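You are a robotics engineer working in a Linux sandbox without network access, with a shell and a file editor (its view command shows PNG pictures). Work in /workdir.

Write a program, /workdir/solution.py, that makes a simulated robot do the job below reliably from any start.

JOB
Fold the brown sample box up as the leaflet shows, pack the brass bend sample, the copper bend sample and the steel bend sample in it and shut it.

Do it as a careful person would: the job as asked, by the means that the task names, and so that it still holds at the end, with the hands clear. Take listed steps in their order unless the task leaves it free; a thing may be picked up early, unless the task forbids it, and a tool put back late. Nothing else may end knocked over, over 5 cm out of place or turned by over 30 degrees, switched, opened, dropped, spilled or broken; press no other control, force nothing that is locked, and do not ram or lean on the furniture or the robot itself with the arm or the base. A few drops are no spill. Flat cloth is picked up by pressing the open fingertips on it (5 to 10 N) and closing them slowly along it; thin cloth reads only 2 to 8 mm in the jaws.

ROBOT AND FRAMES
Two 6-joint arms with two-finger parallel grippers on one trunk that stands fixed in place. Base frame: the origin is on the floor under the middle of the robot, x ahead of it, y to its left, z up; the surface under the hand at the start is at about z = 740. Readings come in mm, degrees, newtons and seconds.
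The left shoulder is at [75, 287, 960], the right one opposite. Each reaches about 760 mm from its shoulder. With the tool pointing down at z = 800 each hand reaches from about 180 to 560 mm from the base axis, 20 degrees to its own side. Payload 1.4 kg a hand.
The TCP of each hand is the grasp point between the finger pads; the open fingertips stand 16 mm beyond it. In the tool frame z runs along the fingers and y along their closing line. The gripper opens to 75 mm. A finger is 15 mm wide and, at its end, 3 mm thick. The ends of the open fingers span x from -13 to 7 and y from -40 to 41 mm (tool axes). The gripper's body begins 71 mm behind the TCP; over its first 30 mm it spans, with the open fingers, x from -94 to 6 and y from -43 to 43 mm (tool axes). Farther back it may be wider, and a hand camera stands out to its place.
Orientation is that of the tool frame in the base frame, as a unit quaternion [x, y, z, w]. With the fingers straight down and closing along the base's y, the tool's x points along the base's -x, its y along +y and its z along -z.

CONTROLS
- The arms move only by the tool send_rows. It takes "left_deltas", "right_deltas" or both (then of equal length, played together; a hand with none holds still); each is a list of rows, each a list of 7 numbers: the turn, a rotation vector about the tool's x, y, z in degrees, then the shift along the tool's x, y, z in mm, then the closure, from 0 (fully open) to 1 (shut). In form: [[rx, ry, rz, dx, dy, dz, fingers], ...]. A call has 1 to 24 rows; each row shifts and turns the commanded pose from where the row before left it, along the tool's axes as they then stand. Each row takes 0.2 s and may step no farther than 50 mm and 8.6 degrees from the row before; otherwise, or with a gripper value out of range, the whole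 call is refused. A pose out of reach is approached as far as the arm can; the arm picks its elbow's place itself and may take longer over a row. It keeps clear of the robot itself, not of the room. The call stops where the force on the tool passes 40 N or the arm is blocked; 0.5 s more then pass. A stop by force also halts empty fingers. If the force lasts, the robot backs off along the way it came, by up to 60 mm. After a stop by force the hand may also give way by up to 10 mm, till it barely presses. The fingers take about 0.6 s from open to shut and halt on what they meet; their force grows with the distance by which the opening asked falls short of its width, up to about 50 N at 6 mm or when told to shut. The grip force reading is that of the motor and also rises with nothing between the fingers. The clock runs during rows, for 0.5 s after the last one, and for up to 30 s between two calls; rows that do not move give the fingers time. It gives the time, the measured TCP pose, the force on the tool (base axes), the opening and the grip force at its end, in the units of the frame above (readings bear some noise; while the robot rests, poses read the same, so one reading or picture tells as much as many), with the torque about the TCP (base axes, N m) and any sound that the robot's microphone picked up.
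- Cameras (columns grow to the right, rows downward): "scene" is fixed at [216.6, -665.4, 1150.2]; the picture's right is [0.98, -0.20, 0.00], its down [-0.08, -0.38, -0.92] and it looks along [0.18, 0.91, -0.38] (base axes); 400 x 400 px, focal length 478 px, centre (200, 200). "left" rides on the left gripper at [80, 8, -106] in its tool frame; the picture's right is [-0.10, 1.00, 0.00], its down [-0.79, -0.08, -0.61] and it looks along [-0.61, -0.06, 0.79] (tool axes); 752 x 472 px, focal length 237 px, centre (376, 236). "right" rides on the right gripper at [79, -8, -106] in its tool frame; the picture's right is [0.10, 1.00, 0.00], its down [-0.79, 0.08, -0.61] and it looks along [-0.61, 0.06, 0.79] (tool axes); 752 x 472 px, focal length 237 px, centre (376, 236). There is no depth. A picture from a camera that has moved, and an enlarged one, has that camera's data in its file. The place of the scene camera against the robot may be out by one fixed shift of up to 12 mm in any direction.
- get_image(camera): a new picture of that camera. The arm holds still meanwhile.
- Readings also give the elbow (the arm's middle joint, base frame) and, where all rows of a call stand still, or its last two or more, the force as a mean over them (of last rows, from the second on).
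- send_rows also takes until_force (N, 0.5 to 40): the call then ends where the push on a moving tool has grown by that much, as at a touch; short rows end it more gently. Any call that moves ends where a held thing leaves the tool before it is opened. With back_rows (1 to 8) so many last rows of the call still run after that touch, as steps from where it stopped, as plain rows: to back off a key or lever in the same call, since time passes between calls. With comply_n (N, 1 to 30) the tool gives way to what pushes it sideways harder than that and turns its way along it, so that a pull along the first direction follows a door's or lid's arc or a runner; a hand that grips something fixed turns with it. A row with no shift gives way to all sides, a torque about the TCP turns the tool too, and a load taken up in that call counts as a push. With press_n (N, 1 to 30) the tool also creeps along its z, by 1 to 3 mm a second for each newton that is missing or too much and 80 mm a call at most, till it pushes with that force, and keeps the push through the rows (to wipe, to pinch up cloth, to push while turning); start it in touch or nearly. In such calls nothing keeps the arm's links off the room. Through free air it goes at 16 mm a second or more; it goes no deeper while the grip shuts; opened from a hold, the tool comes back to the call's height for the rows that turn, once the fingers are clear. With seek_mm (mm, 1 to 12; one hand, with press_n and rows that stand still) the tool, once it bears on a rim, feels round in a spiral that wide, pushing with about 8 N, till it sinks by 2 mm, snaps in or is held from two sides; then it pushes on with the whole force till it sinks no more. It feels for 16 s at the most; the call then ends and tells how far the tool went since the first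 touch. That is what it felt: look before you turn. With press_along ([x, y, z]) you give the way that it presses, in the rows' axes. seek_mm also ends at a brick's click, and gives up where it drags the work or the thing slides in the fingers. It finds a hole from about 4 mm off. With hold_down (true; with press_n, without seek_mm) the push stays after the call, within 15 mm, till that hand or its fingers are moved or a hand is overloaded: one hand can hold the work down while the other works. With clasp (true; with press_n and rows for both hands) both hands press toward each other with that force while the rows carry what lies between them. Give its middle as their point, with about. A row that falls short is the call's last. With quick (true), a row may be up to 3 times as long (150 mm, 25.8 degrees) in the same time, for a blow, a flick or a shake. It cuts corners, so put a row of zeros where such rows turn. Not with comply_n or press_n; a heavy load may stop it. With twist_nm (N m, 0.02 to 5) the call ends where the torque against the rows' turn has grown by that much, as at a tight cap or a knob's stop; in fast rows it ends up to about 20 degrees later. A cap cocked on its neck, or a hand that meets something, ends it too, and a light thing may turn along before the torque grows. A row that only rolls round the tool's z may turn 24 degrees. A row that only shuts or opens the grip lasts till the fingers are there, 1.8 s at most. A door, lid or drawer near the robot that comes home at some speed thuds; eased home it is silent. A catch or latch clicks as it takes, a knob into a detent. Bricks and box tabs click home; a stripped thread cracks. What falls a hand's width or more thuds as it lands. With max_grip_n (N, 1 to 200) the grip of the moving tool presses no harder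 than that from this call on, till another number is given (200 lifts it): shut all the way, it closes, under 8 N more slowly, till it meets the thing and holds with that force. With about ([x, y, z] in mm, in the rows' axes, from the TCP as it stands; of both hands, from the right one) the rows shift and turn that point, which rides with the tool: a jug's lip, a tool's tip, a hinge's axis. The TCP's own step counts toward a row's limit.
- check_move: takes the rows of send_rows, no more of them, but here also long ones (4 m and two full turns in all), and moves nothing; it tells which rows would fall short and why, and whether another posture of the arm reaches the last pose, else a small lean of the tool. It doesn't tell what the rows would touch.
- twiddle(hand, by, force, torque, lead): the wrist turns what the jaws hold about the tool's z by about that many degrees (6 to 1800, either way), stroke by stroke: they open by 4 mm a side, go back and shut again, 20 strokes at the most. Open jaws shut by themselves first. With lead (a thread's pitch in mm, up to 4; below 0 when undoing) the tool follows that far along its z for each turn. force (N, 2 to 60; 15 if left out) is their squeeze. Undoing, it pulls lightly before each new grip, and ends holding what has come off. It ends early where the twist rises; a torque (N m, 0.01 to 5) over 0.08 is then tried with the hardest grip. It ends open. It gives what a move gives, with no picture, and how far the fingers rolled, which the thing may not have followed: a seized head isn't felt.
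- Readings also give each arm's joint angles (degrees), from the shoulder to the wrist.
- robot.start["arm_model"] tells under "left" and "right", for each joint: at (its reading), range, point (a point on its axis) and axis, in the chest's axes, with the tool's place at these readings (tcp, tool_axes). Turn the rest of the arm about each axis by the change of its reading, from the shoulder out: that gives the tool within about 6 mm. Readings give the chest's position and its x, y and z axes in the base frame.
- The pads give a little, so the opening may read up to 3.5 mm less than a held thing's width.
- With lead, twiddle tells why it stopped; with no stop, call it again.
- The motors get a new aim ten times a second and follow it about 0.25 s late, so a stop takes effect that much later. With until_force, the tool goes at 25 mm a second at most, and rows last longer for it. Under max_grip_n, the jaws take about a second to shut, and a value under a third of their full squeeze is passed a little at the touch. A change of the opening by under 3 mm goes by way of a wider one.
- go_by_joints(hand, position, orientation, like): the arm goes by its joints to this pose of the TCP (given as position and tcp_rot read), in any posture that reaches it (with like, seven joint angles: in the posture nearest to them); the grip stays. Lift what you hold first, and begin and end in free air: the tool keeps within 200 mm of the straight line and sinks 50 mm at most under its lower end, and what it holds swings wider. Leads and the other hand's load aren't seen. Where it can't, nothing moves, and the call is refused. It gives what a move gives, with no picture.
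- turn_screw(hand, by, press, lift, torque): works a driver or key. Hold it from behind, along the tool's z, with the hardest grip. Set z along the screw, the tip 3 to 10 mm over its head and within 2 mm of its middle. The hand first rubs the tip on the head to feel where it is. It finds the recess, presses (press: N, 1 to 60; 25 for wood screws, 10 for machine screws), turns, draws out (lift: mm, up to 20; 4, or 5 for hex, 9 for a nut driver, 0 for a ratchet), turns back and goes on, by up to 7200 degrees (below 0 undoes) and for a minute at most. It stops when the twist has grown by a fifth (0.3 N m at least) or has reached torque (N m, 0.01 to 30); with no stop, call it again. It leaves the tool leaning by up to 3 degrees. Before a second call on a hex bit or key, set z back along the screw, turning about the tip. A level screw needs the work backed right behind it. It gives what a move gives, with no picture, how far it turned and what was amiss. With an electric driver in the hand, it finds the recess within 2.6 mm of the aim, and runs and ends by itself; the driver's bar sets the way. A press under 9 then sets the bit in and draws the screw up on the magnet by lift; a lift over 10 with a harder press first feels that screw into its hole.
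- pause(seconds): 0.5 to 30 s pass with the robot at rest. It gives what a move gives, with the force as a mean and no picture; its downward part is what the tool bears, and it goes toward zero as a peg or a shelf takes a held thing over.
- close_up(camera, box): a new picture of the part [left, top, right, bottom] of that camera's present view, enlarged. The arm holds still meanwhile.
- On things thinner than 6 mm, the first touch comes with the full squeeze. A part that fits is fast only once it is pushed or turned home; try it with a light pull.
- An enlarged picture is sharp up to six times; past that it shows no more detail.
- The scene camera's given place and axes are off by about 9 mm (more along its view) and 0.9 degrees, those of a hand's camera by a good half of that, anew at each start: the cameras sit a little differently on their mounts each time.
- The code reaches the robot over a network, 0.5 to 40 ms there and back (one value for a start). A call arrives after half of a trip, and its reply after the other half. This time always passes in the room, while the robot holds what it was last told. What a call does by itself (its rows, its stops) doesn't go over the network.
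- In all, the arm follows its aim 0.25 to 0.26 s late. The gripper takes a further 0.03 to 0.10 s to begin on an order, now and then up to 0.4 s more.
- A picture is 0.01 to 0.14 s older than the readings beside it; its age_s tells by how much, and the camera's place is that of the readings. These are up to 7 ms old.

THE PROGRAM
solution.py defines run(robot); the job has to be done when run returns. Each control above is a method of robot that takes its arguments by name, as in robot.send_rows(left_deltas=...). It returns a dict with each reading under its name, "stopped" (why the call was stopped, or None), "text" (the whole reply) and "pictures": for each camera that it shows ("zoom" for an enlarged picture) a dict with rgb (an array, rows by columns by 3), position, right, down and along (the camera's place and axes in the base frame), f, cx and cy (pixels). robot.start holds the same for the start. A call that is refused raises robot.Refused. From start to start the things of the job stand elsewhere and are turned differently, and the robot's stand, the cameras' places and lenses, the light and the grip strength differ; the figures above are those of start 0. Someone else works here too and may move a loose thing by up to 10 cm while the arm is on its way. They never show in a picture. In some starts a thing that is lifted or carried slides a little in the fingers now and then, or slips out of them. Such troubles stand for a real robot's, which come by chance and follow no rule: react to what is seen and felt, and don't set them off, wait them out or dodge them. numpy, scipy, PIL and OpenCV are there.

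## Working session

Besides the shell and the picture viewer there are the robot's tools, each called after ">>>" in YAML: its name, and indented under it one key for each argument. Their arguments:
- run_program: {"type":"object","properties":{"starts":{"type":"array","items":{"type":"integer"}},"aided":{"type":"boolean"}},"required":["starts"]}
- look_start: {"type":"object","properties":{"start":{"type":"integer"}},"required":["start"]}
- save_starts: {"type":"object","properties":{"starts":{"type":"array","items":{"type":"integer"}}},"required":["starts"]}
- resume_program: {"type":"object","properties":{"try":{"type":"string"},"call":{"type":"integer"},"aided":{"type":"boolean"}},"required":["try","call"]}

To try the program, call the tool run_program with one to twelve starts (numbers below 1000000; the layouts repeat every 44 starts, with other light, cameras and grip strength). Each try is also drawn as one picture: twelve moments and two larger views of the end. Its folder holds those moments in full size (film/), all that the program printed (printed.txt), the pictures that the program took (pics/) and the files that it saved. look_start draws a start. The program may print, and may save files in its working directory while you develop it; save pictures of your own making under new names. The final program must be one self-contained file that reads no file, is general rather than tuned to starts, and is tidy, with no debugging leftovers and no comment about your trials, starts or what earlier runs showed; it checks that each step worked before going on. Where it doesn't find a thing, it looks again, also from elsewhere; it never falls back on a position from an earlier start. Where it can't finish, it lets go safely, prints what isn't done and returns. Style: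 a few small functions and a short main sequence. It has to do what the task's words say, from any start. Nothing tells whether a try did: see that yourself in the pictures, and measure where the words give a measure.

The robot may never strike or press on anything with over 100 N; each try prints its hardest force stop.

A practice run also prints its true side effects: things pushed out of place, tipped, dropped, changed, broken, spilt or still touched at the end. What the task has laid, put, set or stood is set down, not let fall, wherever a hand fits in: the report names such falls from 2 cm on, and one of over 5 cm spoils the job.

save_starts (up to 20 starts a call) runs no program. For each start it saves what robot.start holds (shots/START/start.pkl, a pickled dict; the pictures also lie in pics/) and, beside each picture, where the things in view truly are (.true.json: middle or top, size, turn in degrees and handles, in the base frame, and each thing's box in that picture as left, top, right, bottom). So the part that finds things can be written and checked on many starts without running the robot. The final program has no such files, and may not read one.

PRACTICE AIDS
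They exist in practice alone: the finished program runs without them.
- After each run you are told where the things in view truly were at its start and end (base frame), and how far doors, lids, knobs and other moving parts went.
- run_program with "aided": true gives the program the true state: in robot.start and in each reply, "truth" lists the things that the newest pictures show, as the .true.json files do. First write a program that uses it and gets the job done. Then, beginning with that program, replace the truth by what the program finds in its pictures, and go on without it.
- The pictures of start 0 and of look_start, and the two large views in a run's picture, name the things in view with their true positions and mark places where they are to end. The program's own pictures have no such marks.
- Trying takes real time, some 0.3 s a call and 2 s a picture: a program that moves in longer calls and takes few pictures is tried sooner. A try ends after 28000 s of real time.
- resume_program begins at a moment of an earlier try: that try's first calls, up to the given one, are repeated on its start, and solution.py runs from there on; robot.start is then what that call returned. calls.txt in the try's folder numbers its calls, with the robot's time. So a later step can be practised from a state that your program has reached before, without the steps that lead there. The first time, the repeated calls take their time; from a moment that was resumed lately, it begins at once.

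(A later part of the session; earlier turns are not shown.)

>>> run_program:
  starts: [1,2,3,4,5,6,8,9,11,15,16,18]
  aided: true

```text
start 1: the program ran to its end; ended at 1188 s after 1417 calls; force stops 0; side effects: none; picture: runs/076_start1/film.png
truly, at the start (base frame, mm): brown sample box middle [368.0, 141.0, 742.0], turned -18.0 degrees; brass bend sample middle [394.0, -108.0, 749.0], turned 69.0 degrees; brown sample box inside top [368.0, 142.0, 743.0], turned -18.0 degrees; copper bend sample middle [444.0, -214.0, 749.0], turned 174.0 degrees; steel bend sample middle [549.0, -111.0, 749.0], turned 128.0 degrees; brown sample box left side middle [268.0, 173.0, 742.0], turned to -0.0 degrees (shut 90.0, open 0.0); brown sample box front wall middle [334.0, 36.0, 742.0], turned to 0.0 degrees (shut 90.0, open 0.0); brown sample box left front ear middle [234.0, 68.0, 742.0], turned to 0.0 degrees (shut 90.0, open 0.0); brown sample box wall top middle [325.0, 9.0, 742.0], turned to 0.0 degrees (shut 90.0, open 0.0); brown sample box inner wall middle [316.0, -18.0, 742.0], turned to 0.0 degrees (shut 90.0, open 0.0); brown sample box back wall middle [401.0, 245.0, 742.0], turned to -0.1 degrees (shut 90.0, open 0.0); brown sample box right side middle [467.0, 109.0, 742.0], turned to -0.0 degrees (shut 90.0, open 0.0); brown sample box left back ear middle [302.0, 277.0, 742.0], turned to -0.0 degrees (shut 90.0, open 0.0); brown sample box right front ear middle [433.0, 4.0, 742.0], turned to 0.0 degrees (shut 90.0, open 0.0); brown sample box right back ear middle [500.0, 213.0, 742.0], turned to -0.0 degrees (shut 90.0, open 0.0); brown sample box lid middle [433.0, 345.0, 741.0], turned to 0.1 degrees (shut 90.0, open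 0.0)
truly, at the end (base frame, mm): brown sample box middle [397.0, 32.0, 741.0], turned 1.0 degrees; brown sample box inside top [397.0, 34.0, 743.0], turned 1.0 degrees; brown sample box wall top middle [398.0, -49.0, 793.0], turned to 83.8 degrees (shut 90.0, open 0.0); brown sample box front wall middle [398.0, -52.0, 767.0], turned to 89.5 degrees (shut 90.0, open 0.0); brown sample box inner wall middle [398.0, -45.0, 768.0], turned to 95.4 degrees (shut 90.0, open 0.0); brown sample box left front ear middle [348.0, -49.0, 767.0], turned to 89.6 degrees (shut 90.0, open 0.0); brown sample box lid middle [397.0, 38.0, 790.0], turned to 92.5 degrees (shut 90.0, open 0.0); brown sample box left lid wing middle [324.0, 34.0, 770.0], turned to 93.7 degrees (shut 90.0, open 0.0); brown sample box left side middle [318.0, 31.0, 767.0], turned to 89.4 degrees (shut 90.0, open 0.0); brown sample box right side middle [476.0, 34.0, 767.0], turned to 89.4 degrees (shut 90.0, open 0.0); brown sample box back wall middle [396.0, 117.0, 767.0], turned to 89.4 degrees (shut 90.0, open 0.0); brown sample box left back ear middle [345.0, 113.0, 767.0], turned to 89.6 degrees (shut 90.0, open 0.0); leaflet middle [764.0, 128.0, 873.0], turned -89.0 degrees
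truly, parts that move: brown sample box left side turns from 90 (shut) to 0 (open) degrees: -0 at the start, -0 to 139.1 on the way, 89.4 at the end; brown sample box front wall turns from 90 (shut) to 0 (open) degrees: 0 at the start, -0.2 to 91.2 on the way, 89.5 at the end; brown sample box left front ear turns from 90 (shut) to 0 (open) degrees: 0 at the start, -7.9 to 160.5 on the way, 89.6 at the end; brown sample box wall top turns from 90 (shut) to 0 (open) degrees: 0 at the start, 0 to 97.5 on the way, 83.8 at the end; brown sample box inner wall turns from 90 (shut) to 0 (open) degrees: 0 at the start, 0 to 110 on the way, 95.4 at the end; brown sample box back wall turns from 90 (shut) to 0 (open) degrees: -0.1 at the start, -0.2 to 90.5 on the way, 89.4 at the end; brown sample box right side turns from 90 (shut) to 0 (open) degrees: -0 at the start, -0 to 135.7 on the way, 89.4 at the end; brown sample box left back ear turns from 90 (shut) to 0 (open) degrees: -0 at the start, -7.9 to 172 on the way, 89.6 at the end

start 2: the program ran to its end; ended at 708 s after 796 calls; force stops 0; side effects: none; picture: runs/076_start2/film.png
truly, at the start (base frame, mm): brown sample box middle [380.0, -23.0, 741.0], turned 35.0 degrees; brass bend sample middle [658.0, -166.0, 749.0], turned -63.0 degrees; brown sample box inside top [379.0, -21.0, 743.0], turned 35.0 degrees; copper bend sample middle [608.0, -285.0, 749.0], turned 27.0 degrees; steel bend sample middle [381.0, -221.0, 751.0], turned -172.0 degrees; brown sample box left back ear middle [232.0, 7.0, 741.0], turned to 0.0 degrees (shut 90.0, open 0.0); brown sample box back wall middle [317.0, 67.0, 741.0], turned to -0.0 degrees (shut 90.0, open 0.0); brown sample box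 left front ear middle [358.0, -173.0, 741.0], turned to -0.0 degrees (shut 90.0, open 0.0); brown sample box left side middle [294.0, -83.0, 741.0], turned to -0.0 degrees (shut 90.0, open 0.0); brown sample box left lid wing middle [178.0, 101.0, 741.0], turned to -0.0 degrees (shut 90.0, open 0.0); brown sample box lid middle [257.0, 153.0, 741.0], turned to -0.0 degrees (shut 90.0, open 0.0); brown sample box inner wall middle [476.0, -159.0, 741.0], turned to -0.0 degrees (shut 90.0, open 0.0); brown sample box right back ear middle [403.0, 127.0, 741.0], turned to 0.0 degrees (shut 90.0, open 0.0); brown sample box wall top middle [460.0, -136.0, 741.0], turned to -0.0 degrees (shut 90.0, open 0.0); brown sample box front wall middle [443.0, -112.0, 741.0], turned to -0.0 degrees (shut 90.0, open 0.0); brown sample box right lid wing middle [332.0, 210.0, 741.0], turned to 0.0 degrees (shut 90.0, open 0.0)
truly, at the end (base frame, mm): brown sample box middle [381.0, 162.0, 741.0], turned 0.0 degrees; brass bend sample middle [658.0, -166.0, 749.0], turned -63.0 degrees; brown sample box inside top [381.0, 164.0, 743.0], turned 0.0 degrees; copper bend sample middle [608.0, -285.0, 749.0], turned 27.0 degrees; steel bend sample middle [386.0, -270.0, 749.0], turned -172.0 degrees; brown sample box inner wall middle [381.0, 58.0, 811.0], turned to 5.1 degrees (shut 90.0, open 0.0); brown sample box right side middle [467.0, 163.0, 766.0], turned to 74.3 degrees (shut 90.0, open 0.0); brown sample box left side middle [293.0, 162.0, 766.0], turned to 70.9 degrees (shut 90.0, open 0.0); brown sample box right front ear middle [439.0, 79.0, 774.0], turned to 84.6 degrees (shut 90.0, open 0.0); brown sample box left front ear middle [321.0, 77.0, 775.0], turned to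 82.0 degrees (shut 90.0, open 0.0); brown sample box back wall middle [380.0, 272.0, 742.0], turned to 0.1 degrees (shut 90.0, open 0.0); brown sample box wall top middle [381.0, 47.0, 785.0], turned to 57.1 degrees (shut 90.0, open 0.0); brown sample box right back ear middle [467.0, 272.0, 766.0], turned to -0.8 degrees (shut 90.0, open 0.0); brown sample box left back ear middle [293.0, 271.0, 766.0], turned to 0.3 degrees (shut 90.0, open 0.0); brown sample box front wall middle [381.0, 62.0, 761.0], turned to 51.1 degrees (shut 90.0, open 0.0); brown sample box lid middle [380.0, 377.0, 742.0], turned to -0.2 degrees (shut 90.0, open 0.0)
truly, parts that move: brown sample box left back ear turns from 90 (shut) to 0 (open) degrees: 0 at the start, -5.1 to 0.3 on the way, 0.3 at the end; brown sample box back wall turns from 90 (shut) to 0 (open) degrees: -0 at the start, -0.1 to 1.8 on the way, 0.1 at the end; brown sample box left front ear turns from 90 (shut) to 0 (open) degrees: -0 at the start, -5.2 to 160 on the way, 82 at the end; brown sample box left side turns from 90 (shut) to 0 (open) degrees: -0 at the start, -0 to 137.6 on the way, 70.9 at the end; brown sample box left lid wing turns from 90 (shut) to 0 (open) degrees: -0 at the start, -0 to 0.2 on the way, 0.1 at the end; brown sample box lid turns from 90 (shut) to 0 (open) degrees: -0 at the start, -0.4 to -0 on the way, -0.2 at the end; brown sample box inner wall turns from 90 (shut) to 0 (open) degrees: -0 at the start, -0.2 to 15.9 on the way, 5.1 at the end; brown sample box right back ear turns from 90 (shut) to 0 (open) degrees: 0 at the start, -7.5 to 0.2 on the way, -0.8 at the end

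start 3: the program ran to its end; ended at 1447 s after 1847 calls; force stops 0; side effects: none; picture: runs/076_start3/film.png
truly, at the start (base frame, mm): brown sample box middle [336.0, 87.0, 742.0], turned 22.0 degrees; brass bend sample middle [468.0, -285.0, 749.0], turned -171.0 degrees; brown sample box inside top [335.0, 88.0, 743.0], turned 22.0 degrees; copper bend sample middle [278.0, -209.0, 749.0], turned -46.0 degrees; steel bend sample middle [255.0, -308.0, 749.0], turned -121.0 degrees; brown sample box left side middle [239.0, 47.0, 742.0], turned to -0.0 degrees (shut 90.0, open 0.0); brown sample box left front ear middle [281.0, -55.0, 742.0], turned to 0.0 degrees (shut 90.0, open 0.0); brown sample box front wall middle [377.0, -15.0, 742.0], turned to 0.0 degrees (shut 90.0, open 0.0); brown sample box wall top middle [388.0, -42.0, 742.0], turned to 0.0 degrees (shut 90.0, open 0.0); brown sample box inner wall middle [399.0, -68.0, 742.0], turned to 0.0 degrees (shut 90.0, open 0.0); brown sample box left back ear middle [197.0, 148.0, 742.0], turned to -0.0 degrees (shut 90.0, open 0.0); brown sample box back wall middle [294.0, 188.0, 742.0], turned to -0.1 degrees (shut 90.0, open 0.0); brown sample box right side middle [432.0, 127.0, 742.0], turned to -0.0 degrees (shut 90.0, open 0.0); brown sample box right front ear middle [474.0, 25.0, 742.0], turned to 0.0 degrees (shut 90.0, open 0.0); brown sample box right back ear middle [390.0, 228.0, 742.0], turned to -0.0 degrees (shut 90.0, open 0.0); brown sample box left lid wing middle [165.0, 252.0, 741.0], turned to 0.0 degrees (shut 90.0, open 0.0)
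truly, at the end (base frame, mm): brown sample box middle [397.0, 43.0, 741.0], turned 2.0 degrees; brass bend sample middle [371.0, 18.0, 752.0], turned -178.0 degrees; brown sample box inside top [397.0, 44.0, 743.0], turned 2.0 degrees; copper bend sample middle [427.0, 48.0, 752.0], turned 1.0 degrees; steel bend sample middle [321.0, -320.0, 749.0], turned 175.0 degrees; brown sample box lid flap middle [384.0, 357.0, 742.0], turned to 0.2 degrees (shut 90.0, open 0.0); brown sample box left lid wing middle [294.0, 256.0, 742.0], turned to 0.3 degrees (shut 90.0, open 0.0); brown sample box lid middle [388.0, 257.0, 742.0], turned to -0.0 degrees (shut 90.0, open 0.0); brown sample box wall top middle [400.0, -38.0, 793.0], turned to 80.2 degrees (shut 90.0, open 0.0); brown sample box front wall middle [400.0, -42.0, 767.0], turned to 89.5 degrees (shut 90.0, open 0.0); brown sample box right lid wing middle [482.0, 264.0, 742.0], turned to 0.6 degrees (shut 90.0, open 0.0); brown sample box inner wall middle [400.0, -34.0, 768.0], turned to 98.9 degrees (shut 90.0, open 0.0); blue model gripper middle [290.0, 620.0, 753.0], turned 90.0 degrees; brown sample box back wall middle [392.0, 152.0, 742.0], turned to 0.0 degrees (shut 90.0, open 0.0); brown sample box left back ear middle [342.0, 115.0, 768.0], turned to 102.1 degrees (shut 90.0, open 0.0); brown sample box right back ear middle [444.0, 125.0, 768.0], turned to 91.4 degrees (shut 90.0, open 0.0)
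truly, parts that move: brown sample box left side turns from 90 (shut) to 0 (open) degrees: -0 at the start, -0 to 140 on the way, 88.7 at the end; brown sample box left front ear turns from 90 (shut) to 0 (open) degrees: 0 at the start, -10.1 to 155.9 on the way, 89.6 at the end; brown sample box front wall turns from 90 (shut) to 0 (open) degrees: 0 at the start, -0.1 to 91.3 on the way, 89.5 at the end; brown sample box wall top turns from 90 (shut) to 0 (open) degrees: 0 at the start, 0 to 97.8 on the way, 80.2 at the end; brown sample box inner wall turns from 90 (shut) to 0 (open) degrees: 0 at the start, 0 to 109.2 on the way, 98.9 at the end; brown sample box left back ear turns from 90 (shut) to 0 (open) degrees: -0 at the start, -10 to 172 on the way, 102.1 at the end; brown sample box back wall turns from 90 (shut) to 0 (open) degrees: -0.1 at the start, -0.9 to 2.3 on the way, 0 at the end; brown sample box right side turns from 90 (shut) to 0 (open) degrees: -0 at the start, -0 to 135.5 on the way, 88.7 at the end

start 4: the program ran to its end; ended at 1087 s after 1269 calls; force stops 0; side effects: none; picture: runs/076_start4/film.png
truly, at the start (base frame, mm): brown sample box middle [285.0, 48.0, 742.0], turned -21.0 degrees; brass bend sample middle [369.0, -170.0, 749.0], turned 164.0 degrees; brown sample box inside top [285.0, 49.0, 743.0], turned -21.0 degrees; copper bend sample middle [345.0, -264.0, 749.0], turned 140.0 degrees; steel bend sample middle [470.0, -199.0, 749.0], turned -103.0 degrees; brown sample box front wall middle [246.0, -55.0, 742.0], turned to 0.0 degrees (shut 90.0, open 0.0); brown sample box left side middle [187.0, 85.0, 742.0], turned to -0.0 degrees (shut 90.0, open 0.0); brown sample box right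 side middle [383.0, 10.0, 742.0], turned to -0.0 degrees (shut 90.0, open 0.0); brown sample box wall top middle [235.0, -82.0, 742.0], turned to 0.0 degrees (shut 90.0, open 0.0); brown sample box left front ear middle [148.0, -18.0, 742.0], turned to 0.0 degrees (shut 90.0, open 0.0); brown sample box back wall middle [324.0, 150.0, 742.0], turned to -0.1 degrees (shut 90.0, open 0.0); brown sample box right front ear middle [343.0, -92.0, 742.0], turned to 0.0 degrees (shut 90.0, open 0.0); brown sample box inner wall middle [225.0, -108.0, 742.0], turned to 0.0 degrees (shut 90.0, open 0.0); brown sample box left back ear middle [226.0, 187.0, 742.0], turned to -0.0 degrees (shut 90.0, open 0.0); brown sample box right back ear middle [422.0, 112.0, 742.0], turned to -0.0 degrees (shut 90.0, open 0.0); brown sample box lid middle [362.0, 248.0, 741.0], turned to 0.1 degrees (shut 90.0, open 0.0)
truly, at the end (base frame, mm): brown sample box middle [395.0, 44.0, 741.0], turned 3.0 degrees; brown sample box inside top [395.0, 45.0, 743.0], turned 3.0 degrees; brown sample box wall top middle [400.0, -37.0, 793.0], turned to 82.3 degrees (shut 90.0, open 0.0); brown sample box front wall middle [400.0, -41.0, 767.0], turned to 89.5 degrees (shut 90.0, open 0.0); brown sample box inner wall middle [399.0, -33.0, 768.0], turned to 96.9 degrees (shut 90.0, open 0.0); brown sample box lid middle [394.0, 51.0, 789.0], turned to 94.7 degrees (shut 90.0, open 0.0); brown sample box left side middle [316.0, 39.0, 767.0], turned to 89.7 degrees (shut 90.0, open 0.0); brown sample box right side middle [474.0, 48.0, 767.0], turned to 89.7 degrees (shut 90.0, open 0.0); brown sample box left lid wing middle [321.0, 44.0, 769.0], turned to 92.4 degrees (shut 90.0, open 0.0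); brown sample box back wall middle [390.0, 129.0, 767.0], turned to 87.7 degrees (shut 90.0, open 0.0); brown sample box left back ear middle [340.0, 121.0, 767.0], turned to 89.7 degrees (shut 90.0, open 0.0); leaflet middle [700.0, 53.0, 873.0], turned -88.0 degrees
truly, parts that move: brown sample box front wall turns from 90 (shut) to 0 (open) degrees: 0 at the start, -0.1 to 91.1 on the way, 89.5 at the end; brown sample box left side turns from 90 (shut) to 0 (open) degrees: -0 at the start, -0 to 138.8 on the way, 89.7 at the end; brown sample box right side turns from 90 (shut) to 0 (open) degrees: -0 at the start, -0 to 138.1 on the way, 89.7 at the end; brown sample box wall top turns from 90 (shut) to 0 (open) degrees: 0 at the start, 0 to 98.1 on the way, 82.3 at the end; brown sample box left front ear turns from 90 (shut) to 0 (open) degrees: 0 at the start, -7.6 to 160.1 on the way, 89.6 at the end; brown sample box back wall turns from 90 (shut) to 0 (open) degrees: -0.1 at the start, -0.2 to 90.5 on the way, 87.7 at the end; brown sample box right front ear turns from 90 (shut) to 0 (open) degrees: 0 at the start, -6.4 to 161.5 on the way, 89.6 at the end; brown sample box inner wall turns from 90 (shut) to 0 (open) degrees: 0 at the start, 0 to 110.2 on the way, 96.9 at the end

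start 5: the program ran to its end; ended at 1143 s after 1360 calls; force stops 0; side effects: none; picture: runs/076_start5/film.png
truly, at the start (base frame, mm): brown sample box middle [444.0, 33.0, 742.0], turned 13.0 degrees; brass bend sample middle [360.0, -202.0, 749.0], turned 135.0 degrees; brown sample box inside top [443.0, 34.0, 743.0], turned 13.0 degrees; copper bend sample middle [257.0, -78.0, 749.0], turned 151.0 degrees; steel bend sample middle [597.0, -170.0, 749.0], turned -6.0 degrees; brown sample box left back ear middle [318.0, 116.0, 742.0], turned to -0.0 degrees (shut 90.0, open 0.0); brown sample box left side middle [342.0, 10.0, 742.0], turned to -0.0 degrees (shut 90.0, open 0.0); brown sample box back wall middle [420.0, 140.0, 742.0], turned to -0.1 degrees (shut 90.0, open 0.0); brown sample box left lid wing middle [304.0, 224.0, 741.0], turned to 0.0 degrees (shut 90.0, open 0.0); brown sample box left front ear middle [366.0, -98.0, 742.0], turned to 0.0 degrees (shut 90.0, open 0.0); brown sample box inner wall middle [481.0, -130.0, 742.0], turned to 0.0 degrees (shut 90.0, open 0.0); brown sample box wall top middle [474.0, -103.0, 742.0], turned to 0.0 degrees (shut 90.0, open 0.0); brown sample box lid middle [396.0, 242.0, 741.0], turned to 0.1 degrees (shut 90.0, open 0.0); brown sample box front wall middle [468.0, -74.0, 742.0], turned to 0.0 degrees (shut 90.0, open 0.0); brown sample box right back ear middle [522.0, 162.0, 742.0], turned to -0.0 degrees (shut 90.0, open 0.0); brown sample box right side middle [546.0, 56.0, 742.0], turned to -0.0 degrees (shut 90.0, open 0.0)
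truly, at the end (base frame, mm): brown sample box middle [402.0, 44.0, 741.0], turned 0.0 degrees; brown sample box inside top [402.0, 46.0, 743.0], turned 0.0 degrees; brown sample box wall top middle [403.0, -37.0, 793.0], turned to 82.4 degrees (shut 90.0, open 0.0); brown sample box front wall middle [403.0, -40.0, 767.0], turned to 89.5 degrees (shut 90.0, open 0.0); brown sample box inner wall middle [403.0, -33.0, 768.0], turned to 96.7 degrees (shut 90.0, open 0.0); brown sample box lid middle [402.0, 51.0, 789.0], turned to 94.7 degrees (shut 90.0, open 0.0); brown sample box left side middle [323.0, 44.0, 767.0], turned to 89.7 degrees (shut 90.0, open 0.0); brown sample box right side middle [482.0, 45.0, 767.0], turned to 89.7 degrees (shut 90.0, open 0.0); brown sample box left lid wing middle [329.0, 49.0, 769.0], turned to 91.7 degrees (shut 90.0, open 0.0); brown sample box back wall middle [402.0, 130.0, 767.0], turned to 87.7 degrees (shut 90.0, open 0.0); brown sample box left back ear middle [351.0, 125.0, 767.0], turned to 89.9 degrees (shut 90.0, open 0.0); leaflet middle [705.0, 164.0, 873.0], turned -85.0 degrees
truly, parts that move: brown sample box left back ear turns from 90 (shut) to 0 (open) degrees: -0 at the start, -6.3 to 172 on the way, 89.9 at the end; brown sample box left side turns from 90 (shut) to 0 (open) degrees: -0 at the start, -0 to 138.2 on the way, 89.7 at the end; brown sample box back wall turns from 90 (shut) to 0 (open) degrees: -0.1 at the start, -1.1 to 90.6 on the way, 87.7 at the end; brown sample box left lid wing turns from 90 (shut) to 0 (open) degrees: 0 at the start, 0 to 172 on the way, 91.7 at the end; brown sample box left front ear turns from 90 (shut) to 0 (open) degrees: 0 at the start, -6.3 to 162 on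 the way, 89.6 at the end; brown sample box inner wall turns from 90 (shut) to 0 (open) degrees: 0 at the start, -0.4 to 109.9 on the way, 96.7 at the end; brown sample box wall top turns from 90 (shut) to 0 (open) degrees: 0 at the start, 0 to 97.3 on the way, 82.4 at the end; brown sample box lid turns from 90 (shut) to 0 (open) degrees: 0.1 at the start, -0.6 to 94.7 on the way, 94.7 at the end

start 6: the program ran to its end; ended at 1134 s after 1385 calls; force stops 1, the hardest at 40 N; side effects: none; picture: runs/076_start6/film.png
truly, at the start (base frame, mm): brown sample box middle [404.0, 216.0, 742.0], turned -6.0 degrees; brass bend sample middle [473.0, -89.0, 749.0], turned 19.0 degrees; brown sample box inside top [404.0, 217.0, 743.0], turned -6.0 degrees; copper bend sample middle [298.0, -146.0, 749.0], turned 78.0 degrees; steel bend sample middle [482.0, -206.0, 749.0], turned -179.0 degrees; brown sample box left side middle [300.0, 227.0, 742.0], turned to -0.0 degrees (shut 90.0, open 0.0); brown sample box front wall middle [392.0, 107.0, 742.0], turned to 0.0 degrees (shut 90.0, open 0.0); brown sample box left front ear middle [288.0, 118.0, 742.0], turned to 0.0 degrees (shut 90.0, open 0.0); brown sample box wall top middle [388.0, 78.0, 742.0], turned to 0.0 degrees (shut 90.0, open 0.0); brown sample box inner wall middle [385.0, 50.0, 742.0], turned to 0.0 degrees (shut 90.0, open 0.0); brown sample box left back ear middle [312.0, 336.0, 742.0], turned to -0.0 degrees (shut 90.0, open 0.0); brown sample box back wall middle [416.0, 325.0, 742.0], turned to -0.1 degrees (shut 90.0, open 0.0); brown sample box right side middle [508.0, 204.0, 742.0], turned to -0.0 degrees (shut 90.0, open 0.0); brown sample box right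 front ear middle [495.0, 95.0, 742.0], turned to 0.0 degrees (shut 90.0, open 0.0); brown sample box right back ear middle [520.0, 313.0, 742.0], turned to -0.0 degrees (shut 90.0, open 0.0); brown sample box lid middle [427.0, 429.0, 741.0], turned to 0.1 degrees (shut 90.0, open 0.0)
truly, at the end (base frame, mm): brown sample box middle [400.0, 35.0, 741.0], turned 1.0 degrees; brown sample box inside top [400.0, 37.0, 743.0], turned 1.0 degrees; brown sample box wall top middle [402.0, -46.0, 793.0], turned to 85.0 degrees (shut 90.0, open 0.0); brown sample box front wall middle [402.0, -49.0, 767.0], turned to 89.5 degrees (shut 90.0, open 0.0); brown sample box inner wall middle [402.0, -42.0, 768.0], turned to 94.2 degrees (shut 90.0, open 0.0); brown sample box left front ear middle [352.0, -46.0, 767.0], turned to 89.6 degrees (shut 90.0, open 0.0); brown sample box lid middle [400.0, 43.0, 790.0], turned to 94.3 degrees (shut 90.0, open 0.0); brown sample box left side middle [321.0, 34.0, 767.0], turned to 89.6 degrees (shut 90.0, open 0.0); brown sample box right side middle [480.0, 37.0, 767.0], turned to 89.6 degrees (shut 90.0, open 0.0); brown sample box left lid wing middle [326.0, 39.0, 770.0], turned to 90.5 degrees (shut 90.0, open 0.0); brown sample box right lid wing middle [475.0, 41.0, 770.0], turned to 89.9 degrees (shut 90.0, open 0.0); brown sample box back wall middle [399.0, 121.0, 767.0], turned to 87.6 degrees (shut 90.0, open 0.0); brown sample box left back ear middle [348.0, 116.0, 767.0], turned to 89.6 degrees (shut 90.0, open 0.0); leaflet middle [736.0, 278.0, 873.0], turned -108.0 degrees
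truly, parts that move: brown sample box left side turns from 90 (shut) to 0 (open) degrees: -0 at the start, -0 to 138.6 on the way, 89.6 at the end; brown sample box front wall turns from 90 (shut) to 0 (open) degrees: 0 at the start, -0.1 to 91.3 on the way, 89.5 at the end; brown sample box left front ear turns from 90 (shut) to 0 (open) degrees: 0 at the start, -7.3 to 159.4 on the way, 89.6 at the end; brown sample box wall top turns from 90 (shut) to 0 (open) degrees: 0 at the start, 0 to 96.6 on the way, 85 at the end; brown sample box inner wall turns from 90 (shut) to 0 (open) degrees: 0 at the start, 0 to 111.2 on the way, 94.2 at the end; brown sample box left back ear turns from 90 (shut) to 0 (open) degrees: -0 at the start, -7.3 to 172 on the way, 89.6 at the end; brown sample box back wall turns from 90 (shut) to 0 (open) degrees: -0.1 at the start, -0.9 to 90.6 on the way, 87.6 at the end; brown sample box right side turns from 90 (shut) to 0 (open) degrees: -0 at the start, -0 to 137.2 on the way, 89.6 at the end

start 8: the program ran to its end; ended at 1089 s after 1337 calls; force stops 0; side effects: none; picture: runs/076_start8/film.png
truly, at the start (base frame, mm): brown sample box middle [378.0, 143.0, 742.0], turned -9.0 degrees; brass bend sample middle [462.0, -121.0, 749.0], turned -149.0 degrees; brown sample box inside top [379.0, 145.0, 743.0], turned -9.0 degrees; copper bend sample middle [438.0, -255.0, 749.0], turned -148.0 degrees; steel bend sample middle [293.0, -233.0, 749.0], turned 76.0 degrees; brown sample box left front ear middle [258.0, 51.0, 742.0], turned to 0.0 degrees (shut 90.0, open 0.0); brown sample box left side middle [275.0, 159.0, 742.0], turned to -0.0 degrees (shut 90.0, open 0.0); brown sample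 box front wall middle [362.0, 35.0, 742.0], turned to 0.0 degrees (shut 90.0, open 0.0); brown sample box wall top middle [357.0, 6.0, 742.0], turned to 0.0 degrees (shut 90.0, open 0.0); brown sample box inner wall middle [353.0, -22.0, 742.0], turned to 0.0 degrees (shut 90.0, open 0.0); brown sample box left back ear middle [292.0, 267.0, 742.0], turned to -0.0 degrees (shut 90.0, open 0.0); brown sample box back wall middle [395.0, 252.0, 742.0], turned to -0.1 degrees (shut 90.0, open 0.0); brown sample box right front ear middle [465.0, 19.0, 742.0], turned to 0.0 degrees (shut 90.0, open 0.0); brown sample box right side middle [482.0, 128.0, 742.0], turned to -0.0 degrees (shut 90.0, open 0.0); brown sample box right back ear middle [498.0, 236.0, 742.0], turned to -0.0 degrees (shut 90.0, open 0.0); brown sample box left lid wing middle [318.0, 373.0, 741.0], turned to 0.0 degrees (shut 90.0, open 0.0)
truly, at the end (base frame, mm): brown sample box middle [394.0, 38.0, 741.0], turned -1.0 degrees; brown sample box inside top [394.0, 40.0, 743.0], turned -1.0 degrees; brown sample box wall top middle [393.0, -43.0, 793.0], turned to 80.6 degrees (shut 90.0, open 0.0); brown sample box front wall middle [393.0, -46.0, 767.0], turned to 89.5 degrees (shut 90.0, open 0.0); brown sample box inner wall middle [393.0, -39.0, 768.0], turned to 98.5 degrees (shut 90.0, open 0.0); brown sample box left front ear middle [343.0, -42.0, 767.0], turned to 89.6 degrees (shut 90.0, open 0.0); brown sample box lid middle [394.0, 44.0, 790.0], turned to 92.3 degrees (shut 90.0, open 0.0); brown sample box left lid wing middle [321.0, 42.0, 770.0], turned to 92.7 degrees (shut 90.0, open 0.0); brown sample box left side middle [315.0, 39.0, 767.0], turned to 89.4 degrees (shut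 90.0, open 0.0); brown sample box right lid wing middle [468.0, 40.0, 770.0], turned to 92.5 degrees (shut 90.0, open 0.0); brown sample box right side middle [473.0, 37.0, 767.0], turned to 89.4 degrees (shut 90.0, open 0.0); brown sample box back wall middle [395.0, 123.0, 767.0], turned to 89.5 degrees (shut 90.0, open 0.0); brown sample box left back ear middle [344.0, 120.0, 767.0], turned to 89.6 degrees (shut 90.0, open 0.0); leaflet middle [694.0, 31.0, 873.0], turned -103.0 degrees
truly, parts that move: brown sample box left front ear turns from 90 (shut) to 0 (open) degrees: 0 at the start, -11.6 to 161.2 on the way, 89.6 at the end; brown sample box left side turns from 90 (shut) to 0 (open) degrees: -0 at the start, -0 to 140.7 on the way, 89.4 at the end; brown sample box front wall turns from 90 (shut) to 0 (open) degrees: 0 at the start, -0.1 to 91.3 on the way, 89.5 at the end; brown sample box wall top turns from 90 (shut) to 0 (open) degrees: 0 at the start, 0 to 97.9 on the way, 80.6 at the end; brown sample box inner wall turns from 90 (shut) to 0 (open) degrees: 0 at the start, 0 to 111 on the way, 98.5 at the end; brown sample box left back ear turns from 90 (shut) to 0 (open) degrees: -0 at the start, -11.6 to 172 on the way, 89.6 at the end; brown sample box back wall turns from 90 (shut) to 0 (open) degrees: -0.1 at the start, -0.1 to 90.5 on the way, 89.5 at the end; brown sample box right front ear turns from 90 (shut) to 0 (open) degrees: 0 at the start, -5.7 to 166.9 on the way, 89.6 at the end

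start 9: the program ran to its end; ended at 1078 s after 1258 calls; force stops 0; side effects: none; picture: runs/076_start9/film.png
truly, at the start (base frame, mm): brown sample box middle [310.0, 189.0, 742.0], turned -2.0 degrees; brass bend sample middle [350.0, -127.0, 749.0], turned 131.0 degrees; brown sample box inside top [310.0, 191.0, 743.0], turned -2.0 degrees; copper bend sample middle [329.0, -218.0, 749.0], turned -175.0 degrees; steel bend sample middle [446.0, -138.0, 749.0], turned -102.0 degrees; brown sample box inner wall middle [304.0, 22.0, 742.0], turned to 0.0 degrees (shut 90.0, open 0.0); brown sample box wall top middle [305.0, 51.0, 742.0], turned to 0.0 degrees (shut 90.0, open 0.0); brown sample box front wall middle [306.0, 79.0, 742.0], turned to 0.0 degrees (shut 90.0, open 0.0); brown sample box left front ear middle [201.0, 83.0, 742.0], turned to 0.0 degrees (shut 90.0, open 0.0); brown sample box left side middle [205.0, 193.0, 742.0], turned to -0.0 degrees (shut 90.0, open 0.0); brown sample box right front ear middle [410.0, 75.0, 742.0], turned to 0.0 degrees (shut 90.0, open 0.0); brown sample box right side middle [415.0, 185.0, 742.0], turned to -0.0 degrees (shut 90.0, open 0.0); brown sample box back wall middle [314.0, 299.0, 742.0], turned to -0.1 degrees (shut 90.0, open 0.0); brown sample box left back ear middle [210.0, 302.0, 742.0], turned to -0.0 degrees (shut 90.0, open 0.0); brown sample box right back ear middle [419.0, 294.0, 742.0], turned to -0.0 degrees (shut 90.0, open 0.0); brown sample box lid middle [318.0, 403.0, 741.0], turned to 0.1 degrees (shut 90.0, open 0.0)
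truly, at the end (base frame, mm): brown sample box middle [396.0, 44.0, 741.0], turned 0.0 degrees; brass bend sample middle [367.0, 21.0, 752.0], turned 180.0 degrees; brown sample box inside top [396.0, 46.0, 743.0], turned 0.0 degrees; copper bend sample middle [427.0, 47.0, 752.0], turned 180.0 degrees; steel bend sample middle [519.0, -89.0, 749.0], turned -157.0 degrees; brown sample box right side middle [475.0, 43.0, 767.0], turned to 88.9 degrees (shut 90.0, open 0.0); brown sample box right back ear middle [447.0, 123.0, 768.0], turned to 91.5 degrees (shut 90.0, open 0.0); brown sample box wall top middle [395.0, -37.0, 793.0], turned to 81.8 degrees (shut 90.0, open 0.0); brown sample box left back ear middle [345.0, 124.0, 768.0], turned to 91.1 degrees (shut 90.0, open 0.0); brown sample box inner wall middle [395.0, -33.0, 768.0], turned to 97.4 degrees (shut 90.0, open 0.0); brown sample box front wall middle [395.0, -41.0, 767.0], turned to 89.5 degrees (shut 90.0, open 0.0); brown sample box back wall middle [396.0, 154.0, 741.0], turned to 0.0 degrees (shut 90.0, open 0.0); brown sample box left side middle [316.0, 44.0, 767.0], turned to 88.9 degrees (shut 90.0, open 0.0); brown sample box left front ear middle [345.0, -37.0, 768.0], turned to 89.6 degrees (shut 90.0, open 0.0); brown sample box lid middle [397.0, 258.0, 742.0], turned to -0.0 degrees (shut 90.0, open 0.0); brown sample box right lid wing middle [492.0, 261.0, 742.0], turned to 0.2 degrees (shut 90.0, open 0.0)
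truly, parts that move: brown sample box inner wall turns from 90 (shut) to 0 (open) degrees: 0 at the start, 0 to 109.6 on the way, 97.4 at the end; brown sample box wall top turns from 90 (shut) to 0 (open) degrees: 0 at the start, 0 to 98.5 on the way, 81.8 at the end; brown sample box front wall turns from 90 (shut) to 0 (open) degrees: 0 at the start, -0.2 to 91.4 on the way, 89.5 at the end; brown sample box left front ear turns from 90 (shut) to 0 (open) degrees: 0 at the start, -6.7 to 160.9 on the way, 89.6 at the end; brown sample box left side turns from 90 (shut) to 0 (open) degrees: -0 at the start, -0 to 138.3 on the way, 88.9 at the end; brown sample box right front ear turns from 90 (shut) to 0 (open) degrees: 0 at the start, -3.1 to 161.1 on the way, 89.6 at the end; brown sample box right side turns from 90 (shut) to 0 (open) degrees: -0 at the start, -0 to 136.2 on the way, 88.9 at the end; brown sample box back wall turns from 90 (shut) to 0 (open) degrees: -0.1 at the start, -0.3 to 2.3 on the way, 0 at the end

start 11: the program ran to its end; ended at 1274 s after 1563 calls; force stops 0; side effects: none; picture: runs/076_start11/film.png
truly, at the start (base frame, mm): brown sample box middle [323.0, 50.0, 742.0], turned -12.0 degrees; brass bend sample middle [385.0, -201.0, 749.0], turned -130.0 degrees; brown sample box inside top [324.0, 52.0, 743.0], turned -12.0 degrees; copper bend sample middle [308.0, -187.0, 749.0], turned 112.0 degrees; steel bend sample middle [476.0, -133.0, 749.0], turned -39.0 degrees; brown sample box left side middle [221.0, 72.0, 742.0], turned to -0.0 degrees (shut 90.0, open 0.0); brown sample box front wall middle [301.0, -57.0, 742.0], turned to 0.0 degrees (shut 90.0, open 0.0); brown sample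 box left front ear middle [198.0, -36.0, 742.0], turned to 0.0 degrees (shut 90.0, open 0.0); brown sample box wall top middle [295.0, -85.0, 742.0], turned to 0.0 degrees (shut 90.0, open 0.0); brown sample box back wall middle [346.0, 158.0, 742.0], turned to -0.1 degrees (shut 90.0, open 0.0); brown sample box inner wall middle [289.0, -113.0, 742.0], turned to 0.0 degrees (shut 90.0, open 0.0); brown sample box left back ear middle [244.0, 179.0, 742.0], turned to -0.0 degrees (shut 90.0, open 0.0); brown sample box right side middle [426.0, 29.0, 742.0], turned to -0.0 degrees (shut 90.0, open 0.0); brown sample box right front ear middle [403.0, -79.0, 742.0], turned to 0.0 degrees (shut 90.0, open 0.0); brown sample box right back ear middle [448.0, 136.0, 742.0], turned to -0.0 degrees (shut 90.0, open 0.0); brown sample box lid middle [368.0, 260.0, 741.0], turned to 0.1 degrees (shut 90.0, open 0.0)
truly, at the end (base frame, mm): brown sample box middle [398.0, 43.0, 741.0], turned 1.0 degrees; brown sample box inside top [398.0, 45.0, 743.0], turned 1.0 degrees; brown sample box wall top middle [400.0, -38.0, 793.0], turned to 79.3 degrees (shut 90.0, open 0.0); brown sample box front wall middle [400.0, -41.0, 767.0], turned to 89.6 degrees (shut 90.0, open 0.0); brown sample box inner wall middle [400.0, -34.0, 769.0], turned to 99.8 degrees (shut 90.0, open 0.0); brown sample box lid flap middle [399.0, -29.0, 767.0], turned to 86.3 degrees (shut 90.0, open 0.0); brown sample box left front ear middle [350.0, -38.0, 767.0], turned to 89.6 degrees (shut 90.0, open 0.0); brown sample box lid middle [398.0, 50.0, 790.0], turned to 93.6 degrees (shut 90.0, open 0.0); brown sample box right side middle [477.0, 45.0, 767.0], turned to 89.5 degrees (shut 90.0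, open 0.0); brown sample box left side middle [319.0, 42.0, 767.0], turned to 89.7 degrees (shut 90.0, open 0.0); brown sample box left lid wing middle [324.0, 46.0, 770.0], turned to 92.6 degrees (shut 90.0, open 0.0); brown sample box back wall middle [396.0, 128.0, 767.0], turned to 88.1 degrees (shut 90.0, open 0.0); brown sample box left back ear middle [346.0, 121.0, 767.0], turned to 94.2 degrees (shut 90.0, open 0.0); leaflet middle [612.0, 275.0, 873.0], turned -90.0 degrees
truly, parts that move: brown sample box left side turns from 90 (shut) to 0 (open) degrees: -0 at the start, -0 to 142.3 on the way, 89.7 at the end; brown sample box front wall turns from 90 (shut) to 0 (open) degrees: 0 at the start, -0.1 to 91.2 on the way, 89.6 at the end; brown sample box left front ear turns from 90 (shut) to 0 (open) degrees: 0 at the start, -15.1 to 158.2 on the way, 89.6 at the end; brown sample box wall top turns from 90 (shut) to 0 (open) degrees: 0 at the start, 0 to 94.8 on the way, 79.3 at the end; brown sample box back wall turns from 90 (shut) to 0 (open) degrees: -0.1 at the start, -0.7 to 90.6 on the way, 88.1 at the end; brown sample box inner wall turns from 90 (shut) to 0 (open) degrees: 0 at the start, 0 to 111.5 on the way, 99.8 at the end; brown sample box left back ear turns from 90 (shut) to 0 (open) degrees: -0 at the start, -15.1 to 172 on the way, 94.2 at the end; brown sample box right side turns from 90 (shut) to 0 (open) degrees: -0 at the start, -0 to 137 on the way, 89.5 at the end

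start 15: the program ran to its end; ended at 1130 s after 1364 calls; force stops 0; side effects: none; picture: runs/076_start15/film.png
truly, at the start (base frame, mm): brown sample box middle [447.0, 9.0, 742.0], turned -4.0 degrees; brass bend sample middle [391.0, -248.0, 749.0], turned 61.0 degrees; brown sample box inside top [447.0, 11.0, 743.0], turned -4.0 degrees; copper bend sample middle [396.0, -131.0, 752.0], turned -81.0 degrees; steel bend sample middle [257.0, -196.0, 749.0], turned 49.0 degrees; brown sample box left back ear middle [351.0, 126.0, 741.0], turned to 0.0 degrees (shut 90.0, open 0.0); brown sample box left side middle [342.0, 17.0, 741.0], turned to 0.0 degrees (shut 90.0, open 0.0); brown sample box back wall middle [455.0, 119.0, 741.0], turned to -0.0 degrees (shut 90.0, open 0.0); brown sample box inner wall middle [434.0, -157.0, 741.0], turned to 0.0 degrees (shut 90.0, open 0.0); brown sample box left front ear middle [334.0, -92.0, 742.0], turned to 0.0 degrees (shut 90.0, open 0.0); brown sample box wall top middle [436.0, -129.0, 741.0], turned to 0.0 degrees (shut 90.0, open 0.0); brown sample box left lid wing middle [369.0, 233.0, 741.0], turned to 0.0 degrees (shut 90.0, open 0.0); brown sample box front wall middle [438.0, -100.0, 741.0], turned to -0.0 degrees (shut 90.0, open 0.0); brown sample box lid middle [463.0, 223.0, 741.0], turned to 0.0 degrees (shut 90.0, open 0.0); brown sample box right back ear middle [559.0, 110.0, 742.0], turned to 0.0 degrees (shut 90.0, open 0.0); brown sample box right side middle [551.0, 1.0, 742.0], turned to -0.0 degrees (shut 90.0, open 0.0)
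truly, at the end (base frame, mm): brown sample box middle [403.0, 38.0, 741.0], turned 0.0 degrees; brown sample box inside top [403.0, 40.0, 743.0], turned 0.0 degrees; brown sample box wall top middle [403.0, -43.0, 793.0], turned to 85.1 degrees (shut 90.0, open 0.0); brown sample box front wall middle [403.0, -47.0, 767.0], turned to 89.5 degrees (shut 90.0, open 0.0); brown sample box inner wall middle [403.0, -39.0, 768.0], turned to 94.1 degrees (shut 90.0, open 0.0); brown sample box left front ear middle [353.0, -43.0, 767.0], turned to 89.6 degrees (shut 90.0, open 0.0); brown sample box lid middle [403.0, 45.0, 790.0], turned to 94.3 degrees (shut 90.0, open 0.0); brown sample box left side middle [324.0, 38.0, 767.0], turned to 89.6 degrees (shut 90.0, open 0.0); brown sample box right side middle [482.0, 37.0, 767.0], turned to 89.6 degrees (shut 90.0, open 0.0); brown sample box left lid wing middle [330.0, 43.0, 770.0], turned to 92.1 degrees (shut 90.0, open 0.0); brown sample box back wall middle [404.0, 123.0, 767.0], turned to 87.7 degrees (shut 90.0, open 0.0); brown sample box left back ear middle [353.0, 119.0, 767.0], turned to 89.6 degrees (shut 90.0, open 0.0); leaflet middle [682.0, 98.0, 873.0], turned -95.0 degrees
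truly, parts that move: brown sample box left back ear turns from 90 (shut) to 0 (open) degrees: 0 at the start, -7 to 172 on the way, 89.6 at the end; brown sample box left side turns from 90 (shut) to 0 (open) degrees: 0 at the start, 0 to 138.5 on the way, 89.6 at the end; brown sample box back wall turns from 90 (shut) to 0 (open) degrees: -0 at the start, -0.3 to 90.5 on the way, 87.7 at the end; brown sample box inner wall turns from 90 (shut) to 0 (open) degrees: 0 at the start, 0 to 109.2 on the way, 94.1 at the end; brown sample box left front ear turns from 90 (shut) to 0 (open) degrees: 0 at the start, -7 to 159 on the way, 89.6 at the end; brown sample box wall top turns from 90 (shut) to 0 (open) degrees: 0 at the start, 0 to 98.3 on the way, 85.1 at the end; brown sample box left lid wing turns from 90 (shut) to 0 (open) degrees: 0 at the start, 0 to 172 on the way, 92.1 at the end; brown sample box front wall turns from 90 (shut) to 0 (open) degrees: -0 at the start, -0.1 to 91.2 on the way, 89.5 at the end

start 16: the program ran to its end; ended at 712 s after 799 calls; force stops 0; side effects: none; picture: runs/076_start16/film.png
truly, at the start (base frame, mm): brown sample box middle [503.0, 272.0, 742.0], turned 12.0 degrees; brass bend sample middle [364.0, 7.0, 749.0], turned 12.0 degrees; brown sample box inside top [502.0, 273.0, 743.0], turned 12.0 degrees; copper bend sample middle [494.0, -77.0, 749.0], turned -78.0 degrees; steel bend sample middle [399.0, -71.0, 749.0], turned -86.0 degrees; brown sample box left side middle [401.0, 249.0, 742.0], turned to -0.0 degrees (shut 90.0, open 0.0); brown sample box left back ear middle [377.0, 356.0, 742.0], turned to -0.0 degrees (shut 90.0, open 0.0); brown sample box left front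 ear middle [424.0, 142.0, 742.0], turned to 0.0 degrees (shut 90.0, open 0.0); brown sample box back wall middle [479.0, 379.0, 742.0], turned to -0.1 degrees (shut 90.0, open 0.0); brown sample box front wall middle [526.0, 164.0, 742.0], turned to 0.0 degrees (shut 90.0, open 0.0); brown sample box left lid wing middle [364.0, 464.0, 741.0], turned to 0.0 degrees (shut 90.0, open 0.0); brown sample box wall top middle [533.0, 136.0, 742.0], turned to 0.0 degrees (shut 90.0, open 0.0); brown sample box inner wall middle [539.0, 108.0, 742.0], turned to 0.0 degrees (shut 90.0, open 0.0); brown sample box lid middle [457.0, 481.0, 741.0], turned to 0.1 degrees (shut 90.0, open 0.0); brown sample box right side middle [605.0, 294.0, 742.0], turned to -0.0 degrees (shut 90.0, open 0.0); brown sample box right back ear middle [582.0, 401.0, 742.0], turned to -0.0 degrees (shut 90.0, open 0.0)
truly, at the end (base frame, mm): brown sample box middle [384.0, 155.0, 741.0], turned 4.0 degrees; brass bend sample middle [517.0, -164.0, 749.0], turned 17.0 degrees; brown sample box inside top [384.0, 157.0, 743.0], turned 4.0 degrees; copper bend sample middle [363.0, -185.0, 749.0], turned -160.0 degrees; steel bend sample middle [332.0, -115.0, 749.0], turned -146.0 degrees; brown sample box wall top middle [390.0, 74.0, 793.0], turned to 84.0 degrees (shut 90.0, open 0.0); brown sample box right side middle [464.0, 160.0, 767.0], turned to 89.0 degrees (shut 90.0, open 0.0); brown sample box left side middle [305.0, 150.0, 767.0], turned to 88.9 degrees (shut 90.0, open 0.0); brown sample box inner wall middle [389.0, 78.0, 768.0], turned to 95.2 degrees (shut 90.0, open 0.0); brown sample box front wall middle [390.0, 71.0, 767.0], turned to 89.5 degrees (shut 90.0, open 0.0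); brown sample box back wall middle [377.0, 264.0, 742.0], turned to 0.2 degrees (shut 90.0, open 0.0); brown sample box right back ear middle [457.0, 269.0, 767.0], turned to -0.9 degrees (shut 90.0, open 0.0); brown sample box left back ear middle [299.0, 259.0, 767.0], turned to 1.4 degrees (shut 90.0, open 0.0); brown sample box lid middle [370.0, 369.0, 742.0], turned to -0.2 degrees (shut 90.0, open 0.0); brown sample box right lid wing middle [464.0, 378.0, 742.0], turned to 0.3 degrees (shut 90.0, open 0.0); brown sample box left lid wing middle [276.0, 366.0, 742.0], turned to 0.3 degrees (shut 90.0, open 0.0)
truly, parts that move: brown sample box left side turns from 90 (shut) to 0 (open) degrees: -0 at the start, -0 to 137.3 on the way, 88.9 at the end; brown sample box left back ear turns from 90 (shut) to 0 (open) degrees: -0 at the start, -4.7 to 1.7 on the way, 1.4 at the end; brown sample box left front ear turns from 90 (shut) to 0 (open) degrees: 0 at the start, -4.7 to 159.7 on the way, 89.6 at the end; brown sample box back wall turns from 90 (shut) to 0 (open) degrees: -0.1 at the start, -0.1 to 2.4 on the way, 0.2 at the end; brown sample box front wall turns from 90 (shut) to 0 (open) degrees: 0 at the start, -0.1 to 90.9 on the way, 89.5 at the end; brown sample box left lid wing turns from 90 (shut) to 0 (open) degrees: 0 at the start, 0 to 0.3 on the way, 0.3 at the end; brown sample box wall top turns from 90 (shut) to 0 (open) degrees: 0 at the start, 0 to 97.5 on the way, 84 at the end; brown sample box inner wall turns from 90 (shut) to 0 (open) degrees: 0 at the start, 0 to 111 on the way, 95.2 at the end

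start 18: the program ran to its end; ended at 807 s after 886 calls; force stops 2, the hardest at 40 N; side effects: none; picture: runs/076_start18/film.png
truly, at the start (base frame, mm): brown sample box middle [521.0, 148.0, 741.0], turned 11.0 degrees; brass bend sample middle [419.0, -74.0, 749.0], turned 178.0 degrees; brown sample box inside top [521.0, 150.0, 743.0], turned 11.0 degrees; copper bend sample middle [507.0, -75.0, 751.0], turned 147.0 degrees; steel bend sample middle [727.0, -99.0, 749.0], turned 60.0 degrees; brown sample box left back ear middle [398.0, 235.0, 741.0], turned to 0.0 degrees (shut 90.0, open 0.0); brown sample box left side middle [419.0, 128.0, 741.0], turned to 0.0 degrees (shut 90.0, open 0.0); brown sample box left lid wing middle [387.0, 344.0, 741.0], turned to 0.0 degrees (shut 90.0, open 0.0); brown sample box back wall middle [500.0, 256.0, 741.0], turned to 0.0 degrees (shut 90.0, open 0.0); brown sample box left front ear middle [440.0, 20.0, 741.0], turned to -0.0 degrees (shut 90.0, open 0.0); brown sample box lid middle [480.0, 359.0, 741.0], turned to 0.0 degrees (shut 90.0, open 0.0); brown sample box front wall middle [543.0, 41.0, 742.0], turned to 0.0 degrees (shut 90.0, open 0.0); brown sample box wall top middle [548.0, 12.0, 742.0], turned to -0.0 degrees (shut 90.0, open 0.0); brown sample box right back ear middle [603.0, 276.0, 741.0], turned to 0.0 degrees (shut 90.0, open 0.0); brown sample box right side middle [624.0, 169.0, 742.0], turned to -0.0 degrees (shut 90.0, open 0.0); brown sample box inner wall middle [554.0, -15.0, 741.0], turned to -0.0 degrees (shut 90.0, open 0.0)
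truly, at the end (base frame, mm): brown sample box middle [238.0, 137.0, 80.0], turned -168.0 degrees; brass bend sample middle [372.0, -179.0, 749.0], turned -158.0 degrees; brown sample box inside top [237.0, 139.0, 78.0], turned -168.0 degrees; copper bend sample middle [537.0, -186.0, 749.0], turned -166.0 degrees; steel bend sample middle [727.0, -99.0, 749.0], turned 60.0 degrees; leaflet middle [814.0, 219.0, 873.0], turned -81.0 degrees
truly, parts that move: brown sample box left back ear turns from 90 (shut) to 0 (open) degrees: 0 at the start, -5.1 to 0.9 on the way, 0.8 at the end; brown sample box left side turns from 90 (shut) to 0 (open) degrees: 0 at the start, 0 to 137.5 on the way, 90 at the end; brown sample box left lid wing turns from 90 (shut) to 0 (open) degrees: 0 at the start, 0 to 0.5 on the way, 0.5 at the end; brown sample box back wall turns from 90 (shut) to 0 (open) degrees: 0 at the start, 0 to 0.3 on the way, 0 at the end; brown sample box left front ear turns from 90 (shut) to 0 (open) degrees: -0 at the start, -5.1 to 160.7 on the way, 82 at the end; brown sample box lid turns from 90 (shut) to 0 (open) degrees: 0 at the start, -0.4 to 0 on the way, -0 at the end; brown sample box front wall turns from 90 (shut) to 0 (open) degrees: 0 at the start, -0.1 to 0.3 on the way, 0 at the end; brown sample box wall top turns from 90 (shut) to 0 (open) degrees: -0 at the start, -0 to 18.4 on the way, 4.1 at the end
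```

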